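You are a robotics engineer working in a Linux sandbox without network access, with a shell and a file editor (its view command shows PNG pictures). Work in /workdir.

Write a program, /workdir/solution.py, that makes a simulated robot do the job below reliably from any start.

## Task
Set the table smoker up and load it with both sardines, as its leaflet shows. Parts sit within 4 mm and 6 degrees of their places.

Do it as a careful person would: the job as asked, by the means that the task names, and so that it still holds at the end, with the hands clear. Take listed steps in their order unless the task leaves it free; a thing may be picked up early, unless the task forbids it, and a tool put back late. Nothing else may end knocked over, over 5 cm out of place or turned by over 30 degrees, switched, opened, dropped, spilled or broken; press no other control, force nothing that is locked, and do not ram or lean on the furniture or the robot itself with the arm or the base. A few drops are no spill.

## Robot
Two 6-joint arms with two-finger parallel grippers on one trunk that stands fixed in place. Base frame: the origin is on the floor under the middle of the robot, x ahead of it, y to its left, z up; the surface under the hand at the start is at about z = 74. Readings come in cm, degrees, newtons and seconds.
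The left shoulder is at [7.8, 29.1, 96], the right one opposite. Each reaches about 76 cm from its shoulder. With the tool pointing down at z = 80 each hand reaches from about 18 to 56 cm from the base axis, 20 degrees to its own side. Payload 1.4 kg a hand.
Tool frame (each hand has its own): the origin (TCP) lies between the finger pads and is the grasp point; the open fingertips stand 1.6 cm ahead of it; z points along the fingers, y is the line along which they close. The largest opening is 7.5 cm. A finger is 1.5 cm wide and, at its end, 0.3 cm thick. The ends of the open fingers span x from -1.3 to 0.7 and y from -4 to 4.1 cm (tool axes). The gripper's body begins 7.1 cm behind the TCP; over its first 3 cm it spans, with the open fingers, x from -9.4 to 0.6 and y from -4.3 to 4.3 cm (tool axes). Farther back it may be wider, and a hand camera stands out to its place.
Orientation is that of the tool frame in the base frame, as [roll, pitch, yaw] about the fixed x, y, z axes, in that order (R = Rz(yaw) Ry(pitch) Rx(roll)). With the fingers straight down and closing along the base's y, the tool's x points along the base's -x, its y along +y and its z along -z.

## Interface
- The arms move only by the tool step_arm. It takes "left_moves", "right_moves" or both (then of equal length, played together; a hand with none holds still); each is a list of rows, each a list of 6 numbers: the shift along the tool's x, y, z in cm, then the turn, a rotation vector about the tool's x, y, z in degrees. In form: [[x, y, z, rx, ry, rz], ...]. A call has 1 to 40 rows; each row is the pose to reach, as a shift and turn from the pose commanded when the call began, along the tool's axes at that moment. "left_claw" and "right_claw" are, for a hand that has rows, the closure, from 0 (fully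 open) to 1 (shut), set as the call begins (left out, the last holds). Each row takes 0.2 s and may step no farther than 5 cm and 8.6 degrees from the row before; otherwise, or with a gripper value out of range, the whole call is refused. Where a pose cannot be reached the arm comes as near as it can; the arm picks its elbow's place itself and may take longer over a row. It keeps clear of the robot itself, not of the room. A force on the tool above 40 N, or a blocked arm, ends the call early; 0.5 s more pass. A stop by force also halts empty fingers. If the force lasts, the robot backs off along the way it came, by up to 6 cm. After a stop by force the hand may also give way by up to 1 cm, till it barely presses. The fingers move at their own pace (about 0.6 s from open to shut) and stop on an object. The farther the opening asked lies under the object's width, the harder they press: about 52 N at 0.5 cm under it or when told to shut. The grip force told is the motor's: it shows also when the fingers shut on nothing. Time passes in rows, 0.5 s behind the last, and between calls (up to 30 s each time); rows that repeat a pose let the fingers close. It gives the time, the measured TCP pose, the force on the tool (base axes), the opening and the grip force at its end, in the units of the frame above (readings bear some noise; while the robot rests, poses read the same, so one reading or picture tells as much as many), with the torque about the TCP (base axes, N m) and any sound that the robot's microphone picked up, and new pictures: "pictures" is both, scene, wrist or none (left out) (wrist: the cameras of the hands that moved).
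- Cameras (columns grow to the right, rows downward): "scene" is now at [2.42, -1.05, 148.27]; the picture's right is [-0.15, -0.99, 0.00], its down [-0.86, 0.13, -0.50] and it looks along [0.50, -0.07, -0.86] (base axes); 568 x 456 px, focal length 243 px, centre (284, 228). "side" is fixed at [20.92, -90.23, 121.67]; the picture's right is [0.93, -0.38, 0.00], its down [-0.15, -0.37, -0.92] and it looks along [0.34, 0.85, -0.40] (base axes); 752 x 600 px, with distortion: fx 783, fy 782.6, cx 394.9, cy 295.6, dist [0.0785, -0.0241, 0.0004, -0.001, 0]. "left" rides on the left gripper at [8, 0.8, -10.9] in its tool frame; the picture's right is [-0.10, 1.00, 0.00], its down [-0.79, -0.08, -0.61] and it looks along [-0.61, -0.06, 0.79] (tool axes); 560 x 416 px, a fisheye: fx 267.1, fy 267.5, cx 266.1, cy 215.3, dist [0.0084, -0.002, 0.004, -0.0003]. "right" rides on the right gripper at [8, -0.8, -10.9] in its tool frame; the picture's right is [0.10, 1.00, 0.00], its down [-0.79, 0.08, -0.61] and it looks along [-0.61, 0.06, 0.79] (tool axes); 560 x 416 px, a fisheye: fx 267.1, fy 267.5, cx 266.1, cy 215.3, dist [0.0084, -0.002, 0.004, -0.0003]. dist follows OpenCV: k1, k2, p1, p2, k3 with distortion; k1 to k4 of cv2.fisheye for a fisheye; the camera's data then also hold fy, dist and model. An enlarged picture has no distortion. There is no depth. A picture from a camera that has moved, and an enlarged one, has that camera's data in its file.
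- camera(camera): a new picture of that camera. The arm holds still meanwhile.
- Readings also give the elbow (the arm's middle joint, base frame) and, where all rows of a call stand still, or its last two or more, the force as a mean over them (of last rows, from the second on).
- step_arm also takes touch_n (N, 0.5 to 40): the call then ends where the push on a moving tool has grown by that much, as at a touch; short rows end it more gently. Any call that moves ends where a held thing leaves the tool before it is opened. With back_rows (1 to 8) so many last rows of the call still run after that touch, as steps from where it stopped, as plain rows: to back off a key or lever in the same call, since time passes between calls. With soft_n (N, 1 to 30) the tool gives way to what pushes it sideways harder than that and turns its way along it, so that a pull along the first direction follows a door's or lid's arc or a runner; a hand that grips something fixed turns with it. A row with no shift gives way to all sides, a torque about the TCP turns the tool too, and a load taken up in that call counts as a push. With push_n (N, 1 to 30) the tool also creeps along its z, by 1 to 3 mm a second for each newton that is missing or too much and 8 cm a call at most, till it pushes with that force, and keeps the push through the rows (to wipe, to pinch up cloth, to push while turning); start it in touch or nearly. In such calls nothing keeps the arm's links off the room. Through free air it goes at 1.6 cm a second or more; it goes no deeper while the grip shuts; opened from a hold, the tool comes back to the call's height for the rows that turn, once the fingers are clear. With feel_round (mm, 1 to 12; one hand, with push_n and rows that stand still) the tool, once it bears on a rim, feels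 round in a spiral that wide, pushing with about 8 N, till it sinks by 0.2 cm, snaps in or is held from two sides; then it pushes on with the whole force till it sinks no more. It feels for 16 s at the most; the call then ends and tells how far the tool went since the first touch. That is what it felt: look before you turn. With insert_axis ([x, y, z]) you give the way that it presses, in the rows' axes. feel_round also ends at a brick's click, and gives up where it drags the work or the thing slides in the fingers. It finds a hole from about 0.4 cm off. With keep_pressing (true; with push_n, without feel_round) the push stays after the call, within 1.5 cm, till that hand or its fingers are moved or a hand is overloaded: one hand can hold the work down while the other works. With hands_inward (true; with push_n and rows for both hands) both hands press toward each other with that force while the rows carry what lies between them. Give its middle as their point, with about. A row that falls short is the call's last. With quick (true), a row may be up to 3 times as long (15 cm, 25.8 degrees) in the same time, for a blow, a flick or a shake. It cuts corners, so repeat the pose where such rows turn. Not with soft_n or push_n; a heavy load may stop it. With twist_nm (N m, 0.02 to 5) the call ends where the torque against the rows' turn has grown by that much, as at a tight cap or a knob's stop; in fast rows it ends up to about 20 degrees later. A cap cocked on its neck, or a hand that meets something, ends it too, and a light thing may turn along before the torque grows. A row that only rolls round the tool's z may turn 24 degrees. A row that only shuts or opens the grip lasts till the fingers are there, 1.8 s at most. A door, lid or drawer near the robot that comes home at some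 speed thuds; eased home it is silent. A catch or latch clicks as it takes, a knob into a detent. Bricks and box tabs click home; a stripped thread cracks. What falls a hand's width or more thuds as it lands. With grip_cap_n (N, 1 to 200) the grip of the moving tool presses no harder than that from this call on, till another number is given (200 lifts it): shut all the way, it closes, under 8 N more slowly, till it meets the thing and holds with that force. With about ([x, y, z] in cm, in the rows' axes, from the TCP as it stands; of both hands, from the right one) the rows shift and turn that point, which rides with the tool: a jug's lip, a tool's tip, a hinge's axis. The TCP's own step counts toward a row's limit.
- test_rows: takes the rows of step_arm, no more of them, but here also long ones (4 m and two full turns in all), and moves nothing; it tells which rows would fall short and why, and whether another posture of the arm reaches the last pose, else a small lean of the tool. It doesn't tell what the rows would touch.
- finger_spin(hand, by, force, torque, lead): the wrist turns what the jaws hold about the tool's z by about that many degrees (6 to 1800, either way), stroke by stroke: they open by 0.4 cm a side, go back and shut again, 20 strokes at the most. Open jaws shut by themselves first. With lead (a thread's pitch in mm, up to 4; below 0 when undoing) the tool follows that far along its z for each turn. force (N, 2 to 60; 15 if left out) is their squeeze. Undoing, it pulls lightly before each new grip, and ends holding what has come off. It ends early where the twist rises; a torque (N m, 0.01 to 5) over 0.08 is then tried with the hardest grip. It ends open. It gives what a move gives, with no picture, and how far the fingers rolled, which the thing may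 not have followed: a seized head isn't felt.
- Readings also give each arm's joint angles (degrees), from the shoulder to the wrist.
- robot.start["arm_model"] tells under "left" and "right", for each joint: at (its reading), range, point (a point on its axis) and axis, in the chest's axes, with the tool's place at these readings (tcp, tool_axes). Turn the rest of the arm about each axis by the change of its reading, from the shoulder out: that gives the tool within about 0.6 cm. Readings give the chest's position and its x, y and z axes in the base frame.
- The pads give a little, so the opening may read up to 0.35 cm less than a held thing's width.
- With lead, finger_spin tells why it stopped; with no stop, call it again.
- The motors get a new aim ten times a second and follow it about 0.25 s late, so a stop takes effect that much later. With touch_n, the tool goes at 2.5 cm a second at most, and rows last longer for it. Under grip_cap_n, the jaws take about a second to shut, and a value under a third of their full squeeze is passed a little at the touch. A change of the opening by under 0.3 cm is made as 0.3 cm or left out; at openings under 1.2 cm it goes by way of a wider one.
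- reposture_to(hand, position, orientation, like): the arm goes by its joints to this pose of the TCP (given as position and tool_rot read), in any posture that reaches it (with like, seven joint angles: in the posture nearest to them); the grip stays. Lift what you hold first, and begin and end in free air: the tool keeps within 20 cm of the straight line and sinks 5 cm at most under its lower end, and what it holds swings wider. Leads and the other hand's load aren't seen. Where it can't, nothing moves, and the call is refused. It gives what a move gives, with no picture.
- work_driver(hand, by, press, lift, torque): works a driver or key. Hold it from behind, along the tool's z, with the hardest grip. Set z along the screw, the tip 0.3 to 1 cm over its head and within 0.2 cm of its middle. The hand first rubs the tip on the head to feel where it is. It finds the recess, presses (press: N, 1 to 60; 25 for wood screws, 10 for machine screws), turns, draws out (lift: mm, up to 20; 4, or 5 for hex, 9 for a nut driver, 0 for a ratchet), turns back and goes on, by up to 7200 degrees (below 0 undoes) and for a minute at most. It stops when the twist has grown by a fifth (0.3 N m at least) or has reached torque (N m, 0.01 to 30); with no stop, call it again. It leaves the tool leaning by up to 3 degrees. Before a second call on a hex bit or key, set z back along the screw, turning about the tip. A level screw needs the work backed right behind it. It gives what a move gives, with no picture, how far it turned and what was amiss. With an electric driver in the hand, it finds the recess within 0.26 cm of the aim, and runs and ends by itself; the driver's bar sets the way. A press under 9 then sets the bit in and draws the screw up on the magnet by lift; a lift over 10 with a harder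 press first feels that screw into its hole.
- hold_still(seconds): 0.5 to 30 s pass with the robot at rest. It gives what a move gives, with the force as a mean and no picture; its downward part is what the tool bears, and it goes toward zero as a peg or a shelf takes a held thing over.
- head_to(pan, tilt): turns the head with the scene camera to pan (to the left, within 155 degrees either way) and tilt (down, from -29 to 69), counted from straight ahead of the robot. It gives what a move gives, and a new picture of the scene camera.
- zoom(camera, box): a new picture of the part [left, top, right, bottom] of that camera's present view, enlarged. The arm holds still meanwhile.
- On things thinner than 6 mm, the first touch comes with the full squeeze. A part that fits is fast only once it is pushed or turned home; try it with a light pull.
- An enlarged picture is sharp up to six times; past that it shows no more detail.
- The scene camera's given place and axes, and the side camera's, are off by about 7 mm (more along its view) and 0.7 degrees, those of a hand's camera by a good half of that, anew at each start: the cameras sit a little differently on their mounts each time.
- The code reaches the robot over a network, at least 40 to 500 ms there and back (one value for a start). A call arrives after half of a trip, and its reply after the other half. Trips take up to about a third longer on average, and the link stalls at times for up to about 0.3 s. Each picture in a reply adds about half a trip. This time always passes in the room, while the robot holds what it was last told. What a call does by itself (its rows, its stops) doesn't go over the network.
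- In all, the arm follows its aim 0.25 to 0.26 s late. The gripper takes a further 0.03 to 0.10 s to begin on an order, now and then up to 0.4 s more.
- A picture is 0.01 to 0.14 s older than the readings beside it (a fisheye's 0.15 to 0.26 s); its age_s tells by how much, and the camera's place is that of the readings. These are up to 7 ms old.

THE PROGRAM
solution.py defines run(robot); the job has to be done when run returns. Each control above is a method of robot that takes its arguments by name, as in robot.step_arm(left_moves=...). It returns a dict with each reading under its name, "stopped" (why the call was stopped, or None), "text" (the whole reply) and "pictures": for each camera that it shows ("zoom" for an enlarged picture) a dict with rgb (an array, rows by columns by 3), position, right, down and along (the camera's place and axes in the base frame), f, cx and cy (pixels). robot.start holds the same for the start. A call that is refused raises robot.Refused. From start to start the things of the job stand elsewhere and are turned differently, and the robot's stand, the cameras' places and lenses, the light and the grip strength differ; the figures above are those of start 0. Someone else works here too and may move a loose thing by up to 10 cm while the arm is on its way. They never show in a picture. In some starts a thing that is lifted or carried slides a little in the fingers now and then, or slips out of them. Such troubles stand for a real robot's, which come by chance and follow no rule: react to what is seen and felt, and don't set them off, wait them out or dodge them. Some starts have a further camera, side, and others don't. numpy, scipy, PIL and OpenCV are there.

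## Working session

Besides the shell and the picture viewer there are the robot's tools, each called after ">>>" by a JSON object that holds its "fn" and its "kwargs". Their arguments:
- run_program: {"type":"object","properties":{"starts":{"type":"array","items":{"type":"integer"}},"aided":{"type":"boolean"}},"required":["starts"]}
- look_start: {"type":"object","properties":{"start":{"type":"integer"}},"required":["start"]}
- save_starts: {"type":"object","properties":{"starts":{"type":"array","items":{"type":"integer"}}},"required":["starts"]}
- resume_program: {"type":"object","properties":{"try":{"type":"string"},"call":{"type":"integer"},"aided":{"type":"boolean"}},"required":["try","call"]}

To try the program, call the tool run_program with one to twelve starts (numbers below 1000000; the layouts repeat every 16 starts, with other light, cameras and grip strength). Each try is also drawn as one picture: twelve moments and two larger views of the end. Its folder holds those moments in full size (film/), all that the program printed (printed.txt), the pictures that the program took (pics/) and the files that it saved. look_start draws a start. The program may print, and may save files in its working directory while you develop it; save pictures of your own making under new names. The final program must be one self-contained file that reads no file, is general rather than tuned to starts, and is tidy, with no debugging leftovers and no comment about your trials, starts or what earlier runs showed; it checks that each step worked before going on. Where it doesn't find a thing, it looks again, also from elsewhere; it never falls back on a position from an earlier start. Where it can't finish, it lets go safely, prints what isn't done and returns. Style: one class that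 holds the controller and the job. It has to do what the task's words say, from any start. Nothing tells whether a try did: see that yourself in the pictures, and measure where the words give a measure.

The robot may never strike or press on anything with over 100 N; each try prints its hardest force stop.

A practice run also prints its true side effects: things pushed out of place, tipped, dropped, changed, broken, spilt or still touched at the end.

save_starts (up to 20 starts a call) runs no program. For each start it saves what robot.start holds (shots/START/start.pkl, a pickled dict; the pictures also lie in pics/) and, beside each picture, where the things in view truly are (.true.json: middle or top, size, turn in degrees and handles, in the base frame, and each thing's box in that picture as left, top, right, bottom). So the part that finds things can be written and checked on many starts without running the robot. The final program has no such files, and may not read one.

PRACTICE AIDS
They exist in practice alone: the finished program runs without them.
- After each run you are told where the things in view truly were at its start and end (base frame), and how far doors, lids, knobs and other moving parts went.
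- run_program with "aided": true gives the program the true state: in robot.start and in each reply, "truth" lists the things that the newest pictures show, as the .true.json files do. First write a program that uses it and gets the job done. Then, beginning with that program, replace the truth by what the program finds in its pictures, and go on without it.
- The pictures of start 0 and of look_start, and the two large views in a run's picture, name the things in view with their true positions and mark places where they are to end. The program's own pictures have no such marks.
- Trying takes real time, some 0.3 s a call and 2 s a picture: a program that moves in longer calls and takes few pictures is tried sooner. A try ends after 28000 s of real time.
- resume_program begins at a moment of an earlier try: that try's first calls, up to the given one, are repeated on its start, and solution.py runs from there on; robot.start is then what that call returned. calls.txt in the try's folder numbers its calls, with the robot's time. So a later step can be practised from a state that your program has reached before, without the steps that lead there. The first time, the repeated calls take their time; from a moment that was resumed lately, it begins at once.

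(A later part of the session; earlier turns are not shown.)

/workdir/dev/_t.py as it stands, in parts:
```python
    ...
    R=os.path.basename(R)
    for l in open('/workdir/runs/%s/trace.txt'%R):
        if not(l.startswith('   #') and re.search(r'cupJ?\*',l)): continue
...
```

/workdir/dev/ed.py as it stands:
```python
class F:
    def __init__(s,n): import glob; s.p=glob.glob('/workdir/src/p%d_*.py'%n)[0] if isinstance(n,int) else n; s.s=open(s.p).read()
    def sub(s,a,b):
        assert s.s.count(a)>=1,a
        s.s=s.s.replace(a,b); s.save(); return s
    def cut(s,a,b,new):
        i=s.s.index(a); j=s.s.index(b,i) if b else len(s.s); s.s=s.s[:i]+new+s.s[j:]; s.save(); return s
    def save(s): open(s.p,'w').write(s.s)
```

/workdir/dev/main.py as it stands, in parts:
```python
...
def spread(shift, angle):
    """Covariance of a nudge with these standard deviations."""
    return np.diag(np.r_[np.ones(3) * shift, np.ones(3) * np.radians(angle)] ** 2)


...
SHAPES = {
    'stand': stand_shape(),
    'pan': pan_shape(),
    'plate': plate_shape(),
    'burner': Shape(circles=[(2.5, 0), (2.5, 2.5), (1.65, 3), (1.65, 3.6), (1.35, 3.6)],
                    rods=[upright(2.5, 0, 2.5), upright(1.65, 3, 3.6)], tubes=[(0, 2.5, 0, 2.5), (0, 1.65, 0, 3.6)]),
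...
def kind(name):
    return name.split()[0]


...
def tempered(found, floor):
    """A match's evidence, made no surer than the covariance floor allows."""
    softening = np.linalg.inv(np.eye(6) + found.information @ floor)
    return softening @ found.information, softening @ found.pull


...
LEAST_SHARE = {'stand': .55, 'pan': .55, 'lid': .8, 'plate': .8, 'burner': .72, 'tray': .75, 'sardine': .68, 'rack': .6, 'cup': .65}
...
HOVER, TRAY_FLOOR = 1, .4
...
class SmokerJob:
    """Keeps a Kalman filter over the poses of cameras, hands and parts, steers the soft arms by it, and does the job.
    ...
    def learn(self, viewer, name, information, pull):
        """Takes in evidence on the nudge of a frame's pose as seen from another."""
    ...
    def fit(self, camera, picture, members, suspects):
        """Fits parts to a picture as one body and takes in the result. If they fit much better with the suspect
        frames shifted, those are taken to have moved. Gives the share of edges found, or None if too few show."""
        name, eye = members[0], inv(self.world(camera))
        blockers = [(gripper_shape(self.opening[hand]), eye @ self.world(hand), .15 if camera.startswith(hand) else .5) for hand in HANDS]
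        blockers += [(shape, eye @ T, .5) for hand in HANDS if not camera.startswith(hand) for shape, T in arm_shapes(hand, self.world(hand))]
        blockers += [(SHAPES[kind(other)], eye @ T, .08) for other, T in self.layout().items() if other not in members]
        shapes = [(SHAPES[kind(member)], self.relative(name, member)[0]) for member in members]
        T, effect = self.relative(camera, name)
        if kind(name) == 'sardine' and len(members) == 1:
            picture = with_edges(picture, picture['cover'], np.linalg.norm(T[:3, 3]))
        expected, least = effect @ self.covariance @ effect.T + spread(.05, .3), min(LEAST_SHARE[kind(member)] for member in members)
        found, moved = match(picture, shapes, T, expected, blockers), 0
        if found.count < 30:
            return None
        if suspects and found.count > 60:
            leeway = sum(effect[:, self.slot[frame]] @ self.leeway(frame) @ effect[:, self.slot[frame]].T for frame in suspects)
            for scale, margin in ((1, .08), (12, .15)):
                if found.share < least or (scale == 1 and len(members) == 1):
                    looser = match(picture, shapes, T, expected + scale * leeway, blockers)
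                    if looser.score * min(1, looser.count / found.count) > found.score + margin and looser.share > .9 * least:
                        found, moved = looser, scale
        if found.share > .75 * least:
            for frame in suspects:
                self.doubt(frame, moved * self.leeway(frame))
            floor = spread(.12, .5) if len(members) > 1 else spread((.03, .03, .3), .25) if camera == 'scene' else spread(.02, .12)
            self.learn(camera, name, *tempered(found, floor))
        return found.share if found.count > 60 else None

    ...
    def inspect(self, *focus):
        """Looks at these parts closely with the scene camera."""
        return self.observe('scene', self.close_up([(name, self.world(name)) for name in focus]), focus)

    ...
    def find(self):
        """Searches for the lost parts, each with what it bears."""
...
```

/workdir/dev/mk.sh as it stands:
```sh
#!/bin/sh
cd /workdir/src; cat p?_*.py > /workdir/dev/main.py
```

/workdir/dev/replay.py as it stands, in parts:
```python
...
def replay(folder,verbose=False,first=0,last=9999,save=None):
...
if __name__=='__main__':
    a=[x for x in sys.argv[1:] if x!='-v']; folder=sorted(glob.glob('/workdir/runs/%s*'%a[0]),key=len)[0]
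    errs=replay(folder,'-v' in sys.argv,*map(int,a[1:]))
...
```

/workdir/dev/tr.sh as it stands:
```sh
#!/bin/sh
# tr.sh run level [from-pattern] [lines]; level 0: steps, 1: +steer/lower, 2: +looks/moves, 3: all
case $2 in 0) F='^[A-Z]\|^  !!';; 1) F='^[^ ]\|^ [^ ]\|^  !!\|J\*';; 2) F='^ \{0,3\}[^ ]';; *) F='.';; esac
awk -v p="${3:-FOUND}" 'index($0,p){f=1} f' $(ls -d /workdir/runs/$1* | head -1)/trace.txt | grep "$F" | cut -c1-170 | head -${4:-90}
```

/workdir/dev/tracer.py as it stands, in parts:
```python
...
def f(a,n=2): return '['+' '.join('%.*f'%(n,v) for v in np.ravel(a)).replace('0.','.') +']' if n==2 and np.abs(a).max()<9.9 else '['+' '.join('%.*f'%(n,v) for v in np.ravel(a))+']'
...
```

View /workdir/v/a.png

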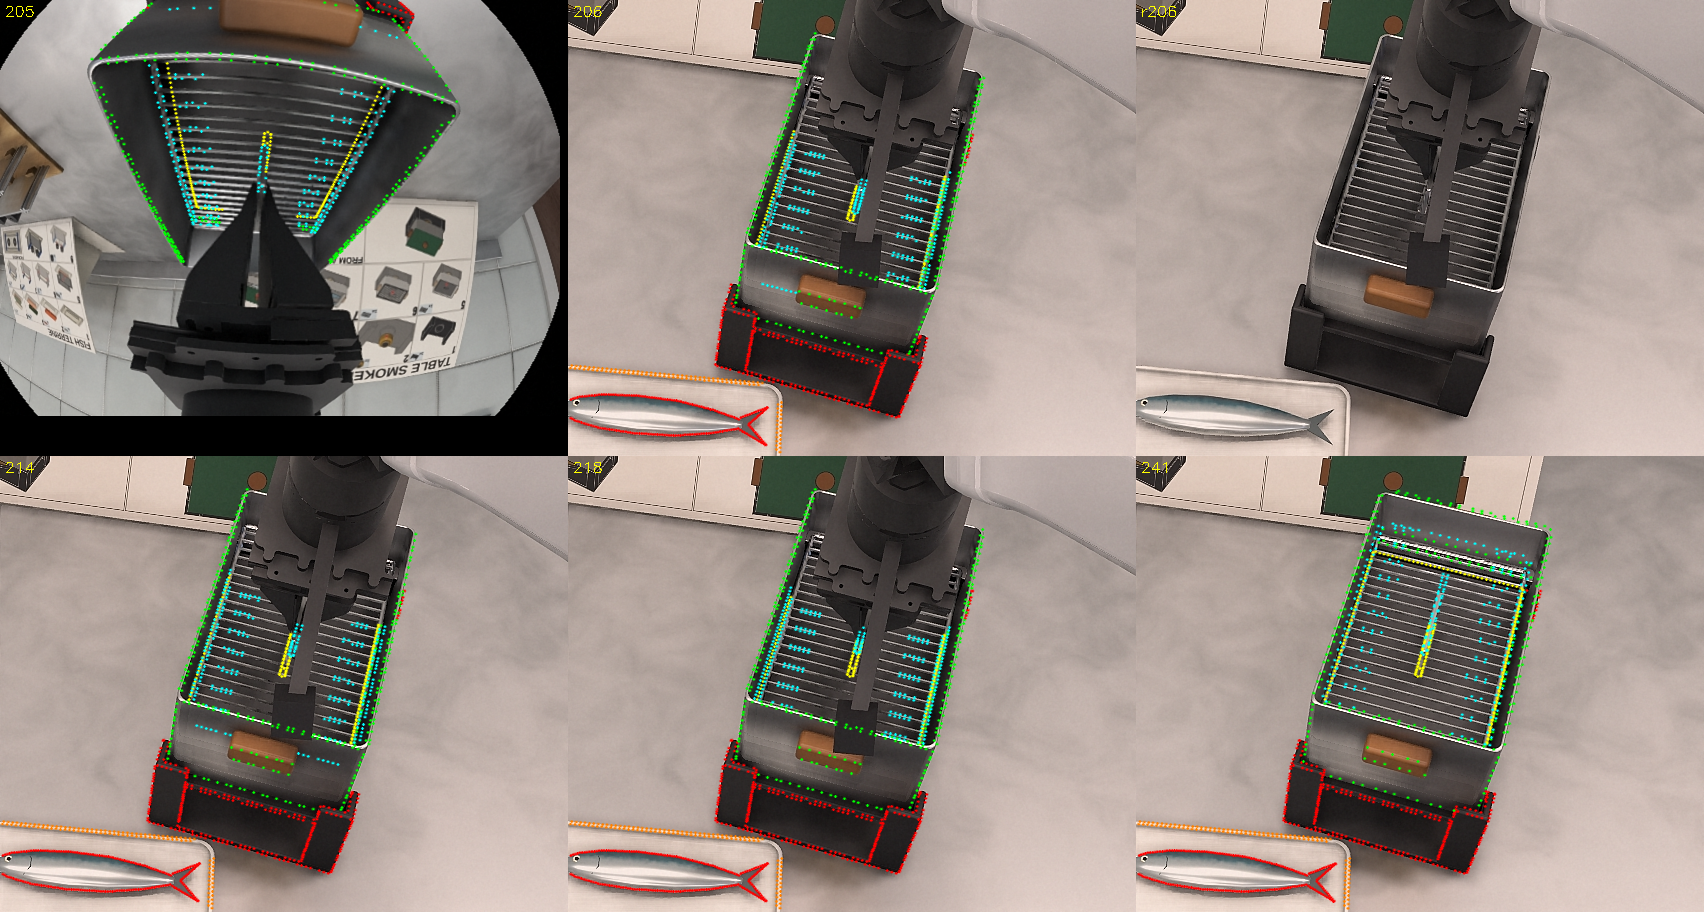

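```bash
cd /workdir/dev; cat > t_rack.py <<'E'
import sys,re,io,contextlib,glob
import replay as rp
from tracer import *
import main
V=sys.argv[1]
if 'nowire' in V: s=SHAPES['rack']; SHAPES['rack']=s._replace(rods=s.rods[:4])
if 'few' in V: s=SHAPES['rack']; SHAPES['rack']=s._replace(rods=s.rods[:4]+s.rods[4:15][1::4]+s.rods[15:][1::4])
if 'nojump' in V:
    import inspect,textwrap
    src=textwrap.dedent(inspect.getsource(SmokerJob.fit)).replace("len(members) == 1):","len(members) == 1 and name != 'rack'):")
    ns={}; exec(src,main.__dict__,ns); SmokerJob.fit=ns['fit']
for R in sys.argv[2:]:
    t=open('/workdir/runs/%s/trace.txt'%R).read(); a=t.index('PICK rack'); b=t.find('PICK',t.index('SEAT rack far'))
    n=[int(x) for x in re.findall(r'#(\d+) ',t[a:b])]; o=io.StringIO()
    with contextlib.redirect_stdout(o): errs=rp.replay('/workdir/runs/'+R,False,n[0],min(n[-1],n[0]+60))
    E=np.array([e for _,k,e in errs if k=='rack'])
    print(V,R[4:],len(E),'J',o.getvalue().count('J'),'rms',f(np.sqrt((E[2:,:3]**2).mean(0))),'max',f(np.abs(E[2:,:3]).max(0)),'last',f(E[-1]),flush=True)
E
export OMP_NUM_THREADS=1; RR="025_start74 025_start49 025_start123 021_start75 021_start91 025_start48 025_start50 025_start52"
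(python t_rack.py now $RR; python t_rack.py few $RR) > /tmp/r1 2>&1 & (python t_rack.py nowire $RR; python t_rack.py nojump $RR) > /tmp/r2 2>&1; wait; cat /tmp/r1 /tmp/r2 | sort -k2,2 -s
```

```text
now start123 9 J 1 rms [.05 .07 .21] max [.11 .12 .38] last [-.04 -.02 .02 .13]
few start123 9 J 1 rms [.09 .08 .35] max [.20 .12 .47] last [.00 -.07 .07 .30]
nowire start123 9 J 1 rms [.13 .03 .50] max [.25 .07 .75] last [-.15 -.02 .10 .16]
nojump start123 9 J 1 rms [.05 .07 .21] max [.11 .12 .38] last [-.04 -.02 .02 .13]
now start48 8 J 0 rms [.04 .10 .16] max [.06 .12 .25] last [.04 .09 .03 -.90]
few start48 8 J 0 rms [.07 .10 .18] max [.13 .12 .30] last [.03 .09 .03 -.85]
nowire start48 8 J 4 rms [.31 .15 .40] max [.58 .29 .66] last [-.09 -.05 .00 -1.03]
nojump start48 8 J 0 rms [.04 .10 .16] max [.06 .12 .25] last [.04 .09 .03 -.90]
now start49 10 J 0 rms [.05 .10 .19] max [.09 .23 .25] last [-.07 .02 .05 .53]
few start49 10 J 1 rms [.29 .14 .57] max [.41 .26 .92] last [.00 .04 .16 .51]
nowire start49 10 J 1 rms [.18 .15 .46] max [.36 .25 .70] last [-.36 -.00 .10 .23]
nojump start49 10 J 0 rms [.05 .10 .19] max [.09 .23 .25] last [-.07 .02 .05 .53]
now start50 8 J 2 rms [.02 .10 .27] max [.04 .13 .40] last [-.02 .13 .33 .12]
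few start50 8 J 2 rms [.04 .15 .41] max [.07 .30 .55] last [.02 .13 .34 -.59]
nowire start50 8 J 3 rms [.08 .17 .62] max [.12 .29 .71] last [-.05 .29 .59 .16]
nojump start50 8 J 1 rms [.02 .07 .20] max [.04 .12 .40] last [-.02 .04 .08 .02]
now start52 8 J 1 rms [.04 .06 .20] max [.08 .09 .41] last [.00 .05 .00 .02]
few start52 8 J 3 rms [.10 .15 .48] max [.19 .30 .67] last [.03 .01 .01 .02]
nowire start52 8 J 3 rms [.13 .07 .46] max [.19 .17 .74] last [.15 -.02 .03 .35]
nojump start52 8 J 1 rms [.04 .06 .20] max [.08 .09 .41] last [.00 .05 .00 .02]
now start74 22 J 4 rms [.65 .09 .67] max [1.04 .17 1.14] last [.73 -.04 .96 1.09]
few start74 22 J 7 rms [.86 .12 .89] max [1.46 .27 1.43] last [.76 -.05 1.00 .85]
nowire start74 22 J 9 rms [.67 .13 .87] max [1.30 .25 1.17] last [.02 -.04 1.01 .99]
nojump start74 22 J 0 rms [.14 .09 .26] max [.22 .16 .53] last [-.19 -.00 .52 1.46]
now start75 8 J 0 rms [.12 .02 .18] max [.18 .04 .28] last [-.07 .02 .03 -.95]
few start75 8 J 3 rms [.13 .04 .21] max [.20 .05 .29] last [-.08 .05 .04 -.89]
nowire start75 8 J 5 rms [1.38 .25 1.31] max [1.77 .60 2.77] last [-1.77 .01 .15 -.86]
nojump start75 8 J 0 rms [.12 .02 .18] max [.18 .04 .28] last [-.07 .02 .03 -.95]
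now start91 8 J 1 rms [.13 .07 .23] max [.18 .15 .32] last [.05 -.01 .04 -.02]
few start91 8 J 3 rms [.25 .09 .39] max [.39 .16 .61] last [.04 -.00 .03 -.01]
nowire start91 8 J 4 rms [.56 .18 .73] max [.77 .40 .86] last [.06 .00 .01 .15]
nojump start91 8 J 1 rms [.13 .07 .23] max [.18 .15 .32] last [.05 -.01 .04 -.02]
```

```bash
cd /workdir; for r in 48 50 123; do grep -h "UNSEATED\|NEAR" runs/025_start$r/trace.txt | cut -c1-120; done; sh dev/tr.sh 025_start74 1 "SEAT pan far" 26 | cut -c1-120; echo; sh dev/tr.sh 025_start123 1 "SEAT pan far" 50 | cut -c1-120
```

```text
UNSEATED plate [.26 .04 .07 .09] true [-0.2 -0.1 0.1 0.0 0.0] err[-.04 .07 -.03 -.09]
SEAT plate NEAR [50.5 -16.6 80.5] strain 0.0
UNSEATED sardine 2 [.27 .00 .05 .53] true [0.2 2.6 0.0 -1.0 0.0] err[-.01 .02 -.02 .47]
SEAT sardine 2 NEAR [48.4 -14.6 84.6] strain 0.0
SEAT rack NEAR [42.6 -5.3 84.2] strain 0.0
SEAT pan NEAR [55.5 -15.7 80.2] strain 0.0
SEAT pan far [53.1 -16.0 80.2] strain 0.0
   #75 r panJ*81 [.05 -.51 .20][-0.6 0.1 0.1] 
 steer pan 1 [-.12 .04] side 0.14 z[.08 .18]
 lower pan 0.2 12 [-.29 -.07] side 0.32 z[.05 .32] F [3 1 1]
 lower pan 0.0 5 [-.43 -.03] side 0.45 z[.21 .43] F [5 0 3]
   #88 s pla 41 sta*78 panJ*83 handJ* [-.28 -.16 .33][0.3 -1.0 -0.3] err[-.48 .05 -.52]1.2
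 steer pan 9 [.41 .13] side 0.50 z[-.35 .57]
 lower pan 0.2 10 [.08 .13] side 0.17 z[.29 .71] F [-10 -6 -2]
   #92 s pla 46 sta*78 panJ*84 handJ* [-.30 -.16 .77][0.3 -0.2 -0.2] err[-.74 -.00 -.88]-0.4
 lower pan 0.0 5 [-.08 -.08] side 0.12 z[.04 .23] F [-2 -1 0]
 relax right
PICK pan right lean 20 [-0.0 -5.7 7.1] side 162 t=444
   #100 r panJ*82 [.26 .09 -.36][-0.0 1.2 1.5] 
 steer right 3 [-.18 -.12] side 0.22 z[.20 .21]
 lower right 0.1 6 [.37 .04] side 0.40 z[.02 .14] F [-0 1 2]
SEAT pan NEAR [53.2 -15.9 80.2] strain 0.0
   #112 s sta*85 panJ*81 handJ* [.22 -.05 .84][-0.2 1.6 -0.4] err[-.42 .04 -.35]0.3
   #114 s sta*86 panJ*78 handJ* [.15 -.08 .61][-0.1 0.9 -0.2] err[-.44 .02 -.34]0.2
 steer pan 10 [-.04 -.10] side 0.14 z[-.20 .13]
 lower pan 0.2 11 [-.62 -.22] side 0.68 z[.04 .12] F [5 2 5]
   #116 s sta*83 panJ*81 handJ* [.11 -.11 .59][0.0 0.3 0.1] err[-.37 -.06 -.39]0.1
   #118 s sta*80 panJ*79 handJ* [.18 -.01 .63][-0.1 1.2 -0.4] err[-.36 -.03 -.34]0.0
   #122 s sta*83 panJ*80 handJ* [.16 -.08 .63][-0.1 1.0 -0.3] err[-.35 .01 -.30]-0.2
 steer pan 7 [.26 -.21] side 0.38 z[.54 .68]
 lower pan 0.2 9 [-.15 -.01] side 0.16 z[-.06 .35] F [-4 -1 -2]
 lower pan 0.0 5 [-.13 -.01] side 0.15 z[.16 .57] F [-7 -1 -3]

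SEAT pan far [55.5 -15.7 80.2] strain 0.1
   #93 s sta*74 panJ*75 handJ* [-.01 .94 1.11][-0.4 -0.3 0.2] err[.37 -.06 -.17]0.0
   #94 l panJ*88 sta*83 [.02 .44 -.16][-2.0 0.2 0.2] 
 relax left
 steer pan 8 [-.06 -.11] side 0.16 z[-.95 -.80]
 lower pan 0.2 5 [-.04 -.04] side 0.09 z[-.08 .24] F [-9 10 -6]
 lower pan 0.0 8 [-.30 .17] side 0.37 z[.01 .30] F [-2 -1 3]
 steer pan 8 [-.02 -.02] side 0.03 z[-.59 .17]
 lower pan 0.2 5 [-.31 .15] side 0.37 z[-.26 .15] F [10 -12 -3]
 lower pan 0.0 0 [-.30 .13] side 0.34 z[-.11 .27] F [10 -12 -3]
 relax left
TROUBLE the left hand does not get where it should
PUT pan [58.0 18.0 74.0] 140
   #117 l panJ*91 [.02 .18 .37][-1.5 0.0 -0.0] 
 lower pan -0.1 3 [-.06 .00] side 0.07 z[-.13 -.09] F [1 -1 -1]
 relax left
PICK pan left lean 50 [2.2 -5.7 7.0] side 139 t=676
 steer left 1 [.05 -.03] side 0.06 z[.03 .03]
 lower left 0.1 6 [.07 -.08] side 0.12 z[-.08 -.05] F [-3 -0 3]
SEAT pan far [55.5 -15.7 80.2] strain 0.1
   #131 l panJ*81 sta*72 [-.03 -.17 .06][0.7 -0.5 -0.3] 
   #132 s sta*79 panJ*78 handJ* [-.07 .63 -.01][-0.7 -0.9 0.2] err[.59 -.07 -.47]0.6
 steer pan 3 [.07 .03] side 0.08 z[.12 .16]
 lower pan 0.2 3 [-.12 .19] side 0.23 z[.99 1.13] F [0 -1 -2]
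 steer pan 8 [.07 .06] side 0.12 z[-.16 -.03]
 lower pan 0.2 3 [-.18 .14] side 0.29 z[.30 .44] F [-7 8 -4]
 lower pan 0.0 5 [-.16 .11] side 0.19 z[.53 .65] F [-2 3 -2]
 relax left
PICK pan right lean 25 [0.1 5.7 7.1] side 173 t=803
 steer right 1 [-.10 -.03] side 0.11 z[.10 .11]
 lower right 0.1 4 [.13 .01] side 0.14 z[.02 .12] F [1 0 2]
SEAT pan NEAR [55.5 -15.7 80.2] strain 0.0
 steer pan 1 [-.07 -.04] side 0.12 z[-.16 .35]
 lower pan 0.2 6 [-.13 .11] side 0.17 z[-.11 .17] F [3 0 -0]
 lower pan 0.0 6 [-.17 -.03] side 0.19 z[.09 .28] F [-1 -1 2]
 relax right
SEATED pan [.12 .01 .30 .11] true [0.1 0.1 -0.0 0.0 0.0] err[-.11 -.02 .01 .11]
PICK cup right lean 25 [-0.3 0.1 2.5] side 165 t=887
 steer right 1 [-.00 .03] side 0.03 z[-.03 -.02]
 lower right 0.1 3 [-.05 -.05] side 0.08 z[.03 .04] F [0 -1 2]
SEAT cup far [55.4 -15.6 80.5] strain 0.0
 steer cup 2 [-.04 .04] side 0.06 z[-.12 -.12]
 lower cup 6.5 3 [-.13 -.06] side 0.15 z[.11 .11] F [-5 0 0]
 lower cup 1.4 12 [.16 -.05] side 0.16 z[-.24 -.24] F [-2 -2 1]
 steer cup 3 [.05 .10] side 0.11 z[.15 .15]
 lower cup 0.0 5 [-.14 -.05] side 0.15 z[-.17 -.17] F [-2 -1 2]
 relax right
SEATED cup [.05 .01 .04 .00] true [0.1 0.0 0.1 -0.0 0.0] err[-.12 .01 -.06 .00]
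PICK plate right lean 30 [-0.5 0.0 4.3] side 179 t=1007
 steer right 2 [.02 .06] side 0.07 z[-.08 -.04]
```

```bash
cd /workdir/dev; cp main.py /tmp/main_old.py; cat > _e.py <<'E'
from ed import F
F(5).sub('''        expected, least = effect @ self.covariance @ effect.T + spread(.05, .3), min(LEAST_SHARE[kind(member)] for member in members)
''','''        sight = np.r_[T[:3, 3] / np.linalg.norm(T[:3, 3]), 0, 0, 0]
        depth = DEPTH_ERROR ** 2 * np.outer(sight, sight) * (camera == 'scene')
        expected = effect @ self.covariance @ effect.T + spread(.05, .3) + depth
        least = min(LEAST_SHARE[kind(member)] for member in members)
''')
F(5).sub('''(scale == 1 and len(members) == 1):''','''(scale == 1 and len(members) == 1 and name != 'rack'):''')
F(5).sub('''spread((.03, .03, .3), .25) if camera == 'scene' else spread(.02, .12)
            self.learn(camera, name, *tempered(found, floor))''','''spread(.03, .25) if camera == 'scene' else spread(.02, .12)
            self.learn(camera, name, *tempered(found, floor + depth))''')
F(5).sub('''HOVER, TRAY_FLOOR = 1, .4
''','''HOVER, TRAY_FLOOR = 1, .4
DEPTH_ERROR = .4  # of a fit to a picture from the head
''')
F(5).sub("'cup': .65}","'cup': .6}")
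F(2).sub("(2.12, 2), (2.12, 1.7)]","(2.12, 2), (2.12, 1.95)]")
F(2).sub('''    """From points to the shape; zero inside it."""''','''    """From points to the shape; zero inside it and, as hands come from above, under its boxes."""''')
F(2).sub('''        result = np.minimum(result, (np.maximum(np.maximum(low - points''','''        low[2] = -np.inf
        result = np.minimum(result, (np.maximum(np.maximum(low - points''')
F(2).sub("low, high = np.sort(box, axis=0)\n        low[2]","low, high = np.sort(np.array(box, float), axis=0)\n        low[2]")
E
python _e.py; sh mk.sh; cat > t_part.py <<'E'
"""t_part.py variant parts runs : replayed errors while a part is seated; variant 'old' uses /tmp/main_old.py, else edits in variants.py"""
import sys,re,io,contextlib,glob,types
V=sys.argv[1]
src=open('/tmp/main_old.py' if V=='old' else 'main.py').read()
import variants
for v in V.split('+'):
    for a,b in variants.V.get(v,()):
        assert a in src,a; src=src.replace(a,b)
m=types.ModuleType('main'); exec(src,m.__dict__); sys.modules['main']=m
import replay as rp
from tracer import *
for part in sys.argv[2].split(','):
  for R in sys.argv[3:]:
    t=open('/workdir/runs/%s/trace.txt'%R).read(); c=t.index('SEAT %s far'%part); a=t.rindex('PICK',0,c); b=t.find('PICK',c)
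    n=[int(x) for x in re.findall(r'#(\d+) ',t[a:b])]; o=io.StringIO()
    with contextlib.redirect_stdout(o): errs=rp.replay('/workdir/runs/'+R,False,n[0],min(n[-1],n[0]+45))
    E=np.array([e for _,k,e in errs if k==part])
    print(part.replace(' ','')+R[9:],V,len(E),'J',o.getvalue().count('J'),'mean',f(E[1:,:3].mean(0)),'max',f(np.abs(E[1:,:3]).max(0)),flush=True)
E
cat > variants.py <<'E'
V={'d3':[('DEPTH_ERROR = .4','DEPTH_ERROR = .3')],'d6':[('DEPTH_ERROR = .4','DEPTH_ERROR = .6')],'d9':[('DEPTH_ERROR = .4','DEPTH_ERROR = .9')]}
E
export OMP_NUM_THREADS=1; RR="025_start74 025_start49 025_start123 021_start75 021_start91 021_start59 025_start50 025_start52"
(python t_part.py old pan $RR; python t_part.py d9 pan $RR) > /tmp/r1 2>&1 & (python t_part.py new pan $RR; python t_part.py d6 pan $RR) > /tmp/r2 2>&1; wait; cat /tmp/r1 /tmp/r2 | sort -k1,1 -s
```

```text
pan123 old 11 J 3 mean [.21 -.06 -.01] max [.44 .11 .41]
pan123 d9 11 J 1 mean [.24 -.03 -.10] max [.39 .09 .29]
pan123 new 11 J 3 mean [.42 -.05 -.33] max [.58 .12 .54]
pan123 d6 11 J 1 mean [.39 -.04 -.29] max [.50 .10 .44]
pan49 old 6 J 1 mean [.03 -.01 .05] max [.07 .05 .10]
pan49 d9 6 J 1 mean [.02 -.02 .06] max [.07 .06 .12]
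pan49 new 6 J 1 mean [-.22 -.07 -.30] max [.34 .12 .45]
pan49 d6 6 J 1 mean [-.15 -.05 -.17] max [.34 .11 .42]
pan50 old 9 J 0 mean [-.08 .01 .07] max [.12 .07 .13]
pan50 d9 9 J 0 mean [-.09 .00 .05] max [.13 .07 .10]
pan50 new 9 J 0 mean [-.09 .01 .06] max [.13 .07 .11]
pan50 d6 9 J 0 mean [-.09 .01 .06] max [.13 .07 .10]
pan52 old 20 J 0 mean [.06 .04 .09] max [.11 .10 .22]
pan52 d9 20 J 0 mean [.06 .05 .07] max [.12 .10 .18]
pan52 new 20 J 0 mean [.07 .04 .10] max [.12 .10 .22]
pan52 d6 20 J 0 mean [.07 .04 .10] max [.12 .10 .22]
pan59 old 10 J 5 mean [.23 -.07 -.18] max [.38 .20 .36]
pan59 d9 10 J 5 mean [.63 -.22 -.76] max [.86 .32 1.13]
pan59 new 10 J 5 mean [.47 -.16 -.50] max [.67 .25 .85]
pan59 d6 10 J 4 mean [.59 -.18 -.70] max [.75 .28 1.17]
pan74 old 11 J 4 mean [-.43 .04 -.46] max [.74 .18 .88]
pan74 d9 11 J 4 mean [-.80 .00 -.98] max [1.02 .11 1.21]
pan74 new 11 J 5 mean [-.67 .03 -.81] max [.99 .19 1.24]
pan74 d6 11 J 2 mean [-.68 .04 -.83] max [.85 .27 1.07]
pan75 old 20 J 0 mean [.18 .03 -.02] max [.34 .09 .23]
pan75 d9 20 J 3 mean [.19 .03 -.01] max [.46 .11 .34]
pan75 new 20 J 1 mean [.18 .03 -.02] max [.30 .11 .12]
pan75 d6 20 J 0 mean [.21 .03 -.04] max [.35 .10 .15]
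pan91 old 5 J 2 mean [.07 .05 .03] max [.22 .18 .16]
pan91 d9 5 J 3 mean [.06 .07 .03] max [.28 .22 .19]
pan91 new 5 J 2 mean [.15 .02 -.13] max [.26 .09 .29]
pan91 d6 5 J 2 mean [.20 -.01 -.21] max [.30 .11 .34]
```

```bash
cd /workdir/dev; export OMP_NUM_THREADS=1; python replay.py 025_start74 -v 72 92 | cut -c1-130; python rp.py 025_start74 78 86 | grep "'pan'\]\|'stand'\]"
```

```text
#72 r pan*67  [.06 -.04 -.05][0.0 0.1 0.0] 
#73 r pan*64  [.16 -.32 .04][0.4 0.2 -0.1] 
#74 r pan*76  [-.09 .32 .10][-0.9 0.6 -0.6] 
#75 r pan*81 J pan [.05 -.51 .20][-0.6 0.1 0.1] err[-1.30 -.66 -.48 1.49]
#76 s sta*71 pan*80  [.49 .79 .17][0.8 -1.0 1.2] err[-.79 .04 -1.09 1.08]
#77 r pan*80  [.00 -.00 -.00][-0.0 0.0 0.0] err[-.72 -.11 -1.05 1.30]
#78 s sta*82 pan*85  [.14 -.03 -.18][0.0 0.2 0.3] err[-.69 .05 -.88 .90]
#79 r pan*82  [.00 .00 -.01][-0.0 0.0 0.0] err[-.63 -.02 -.82 1.05]
#80 s sta*82 pan*86  [.02 -.03 -.07][0.1 0.0 0.1] err[-.63 .01 -.75 .98]
#81 r pan*81  [.00 -.00 .00][-0.0 0.0 0.0] err[-.54 .08 -.80 .97]
#82 s pla 45 sta*78 pan*82  [.04 -.10 -.02][0.1 0.1 0.1] err[-.62 .09 -.74 .90]
#83 r pan*80 sta*73  [.01 .00 -.02][0.0 0.0 0.0] err[-.83 .26 -.59 .72]
#84 s pla 41 sta*82 pan*83  [-.16 .17 .17][-0.3 0.1 -0.0] err[-.76 .12 -.83 .67]
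#85 r pan*79  [-.00 -.00 -.01][-0.0 0.0 0.0] err[-.69 .10 -.97 .73]
#86 s pla 43 sta*81 pan*85  [-.12 -.12 -.03][0.2 -0.3 0.3] err[-.73 -.01 -.89 .71]
#87 r pan*79 sta*68  [.00 -.00 -.00][0.0 0.0 0.0] err[-.62 .35 -.84 .31]
#88 s pla 42 sta*78 pan*78  [-.13 -.10 .02][-0.1 0.1 -0.2] err[-.67 .19 -.81 .34]
#89 r pan*79 sta*73  [-.00 -.00 .01][-0.0 -0.0 -0.0] err[-.75 .11 -.68 -.05]
#90 s pla 41 sta*77 pan*81  [-.11 .09 .02][-0.1 0.2 -0.0] err[-.67 .02 -.75 -.19]
#91 r pan*79 sta*57  [-.01 .01 -.01][0.0 -0.0 -0.0] err[-.74 .37 -.89 -1.17]
#92 s pla 47 sta*77 pan*80 J right pan [-.36 -.13 .50][0.4 -0.9 -0.3] err[-.99 -.05 -1.24 -.43]
pan 9 mean [-.73 .05 -.89 .55] rms [.73 .08 .90 .75] max [.99 .19 1.24 1.08]
78 ['stand'] sd [0.09 0.05 0.4 ] share 0.82 score 0.70 n 309 [ 0.01 -0.    0.01  0.05  0.34 -0.03]
78 ['stand'] sd [0.41 0.34 0.46] share 0.82 score 0.70 n 309 [ 0.01 -0.    0.    0.05  0.33 -0.04]
78 ['pan'] sd [0.13 0.1  0.5 ] share 0.81 score 0.66 n 586 [-0.01 -0.2   0.13 -0.02  0.03 -0.32]
78 ['pan'] sd [0.37 0.53 0.69] share 0.82 score 0.66 n 585 [ 0.02 -0.21  0.09 -0.03  0.01 -0.36]
86 ['stand'] sd [0.09 0.05 0.4 ] share 0.82 score 0.71 n 302 [-0.01 -0.   -0.02  0.08  0.33 -0.02]
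86 ['stand'] sd [0.41 0.34 0.46] share 0.82 score 0.70 n 303 [-0.01 -0.   -0.03  0.07  0.31 -0.02]
86 ['pan'] sd [0.18 0.17 0.46] share 0.84 score 0.69 n 575 [ 0.17  0.22 -0.16  0.53 -0.06 -0.11]
86 ['pan'] sd [0.4  0.55 0.66] share 0.84 score 0.68 n 577 [ 0.21  0.22 -0.2   0.58 -0.08 -0.1 ]
```

View /workdir/v/rp86.png

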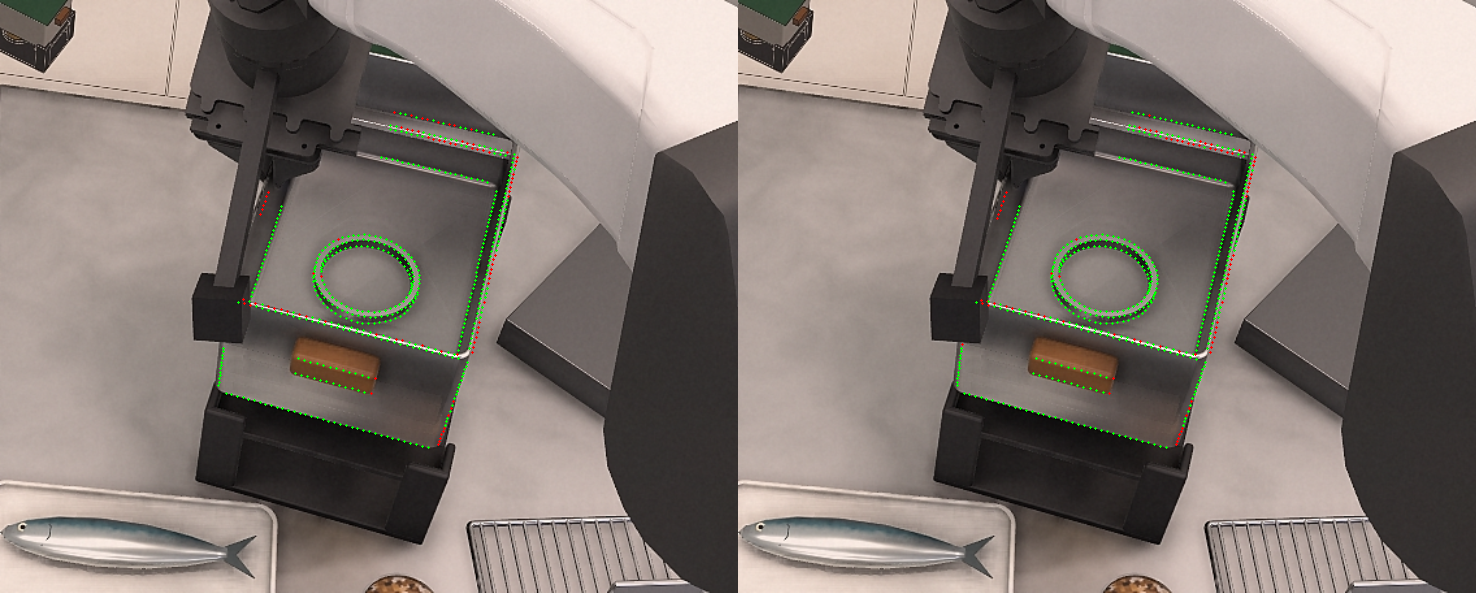

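```bash
cd /workdir; ls; ls src dev; wc -l src/*; ls runs | tail -30
```

```text
dev
mont.py
pics
runs
shots
solution.py
src
src_bak3
src_bak4
src_bak5
src_bak6
src_bak7
src_bak8
start0
truth.py
v
dev:
__pycache__
_e.py
_t.py
an1.py
an2.py
an3.py
an4.py
an5.py
an6.py
an7.py
arm.py
armdims.py
armv.py
bias.py
calib0.py
cams0.pkl
det1.py
dims.py
ed.py
edges.py
fing.py
fing2.py
fish.py
fish2.py
fish3.py
fish4.py
fish5.py
fish6.py
fish7.py
fish8.py
fish9.py
fishcases.pkl
fishlib.py
fishobs.pkl
fishobs.py
fishset.py
fishtrue.pkl
fishtrue2.pkl
fit.py
gate.py
geo.py
jumps.py
lay.py
loc0.pkl
loc0.py
main.py
mk.sh
ov.py
plot.py
probe.py
reach.py
rect.py
rel.py
replay.py
rfish.py
rk.py
rk2.py
rl.py
rp.py
servo.py
shp.py
st1.py
st2.py
st3.py
stall.py
stand.py
stand2.py
stops.py
t_askew.py
t_cup.py
t_part.py
t_rack.py
t_top.py
t_top2.py
top.py
top2.py
tr.sh
tracer.py
variants.py
wrapper.py

src:
p1_geometry.py
p2_shapes.py
p3_vision.py
p4_plan.py
p5_job.py
  152 src/p1_geometry.py
  196 src/p2_shapes.py
  205 src/p3_vision.py
  324 src/p4_plan.py
  828 src/p5_job.py
 1705 total
019_start35
020_start36
020_start37
020_start38
020_start39
020_start40
020_start41
020_start42
020_start59
021_start38
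021_start57
021_start58
021_start59
021_start75
021_start91
022_start58
023_start58
024_start107
024_start44
025_start123
025_start45
025_start46
025_start47
025_start48
025_start49
025_start50
025_start51
025_start52
025_start73
025_start74
```

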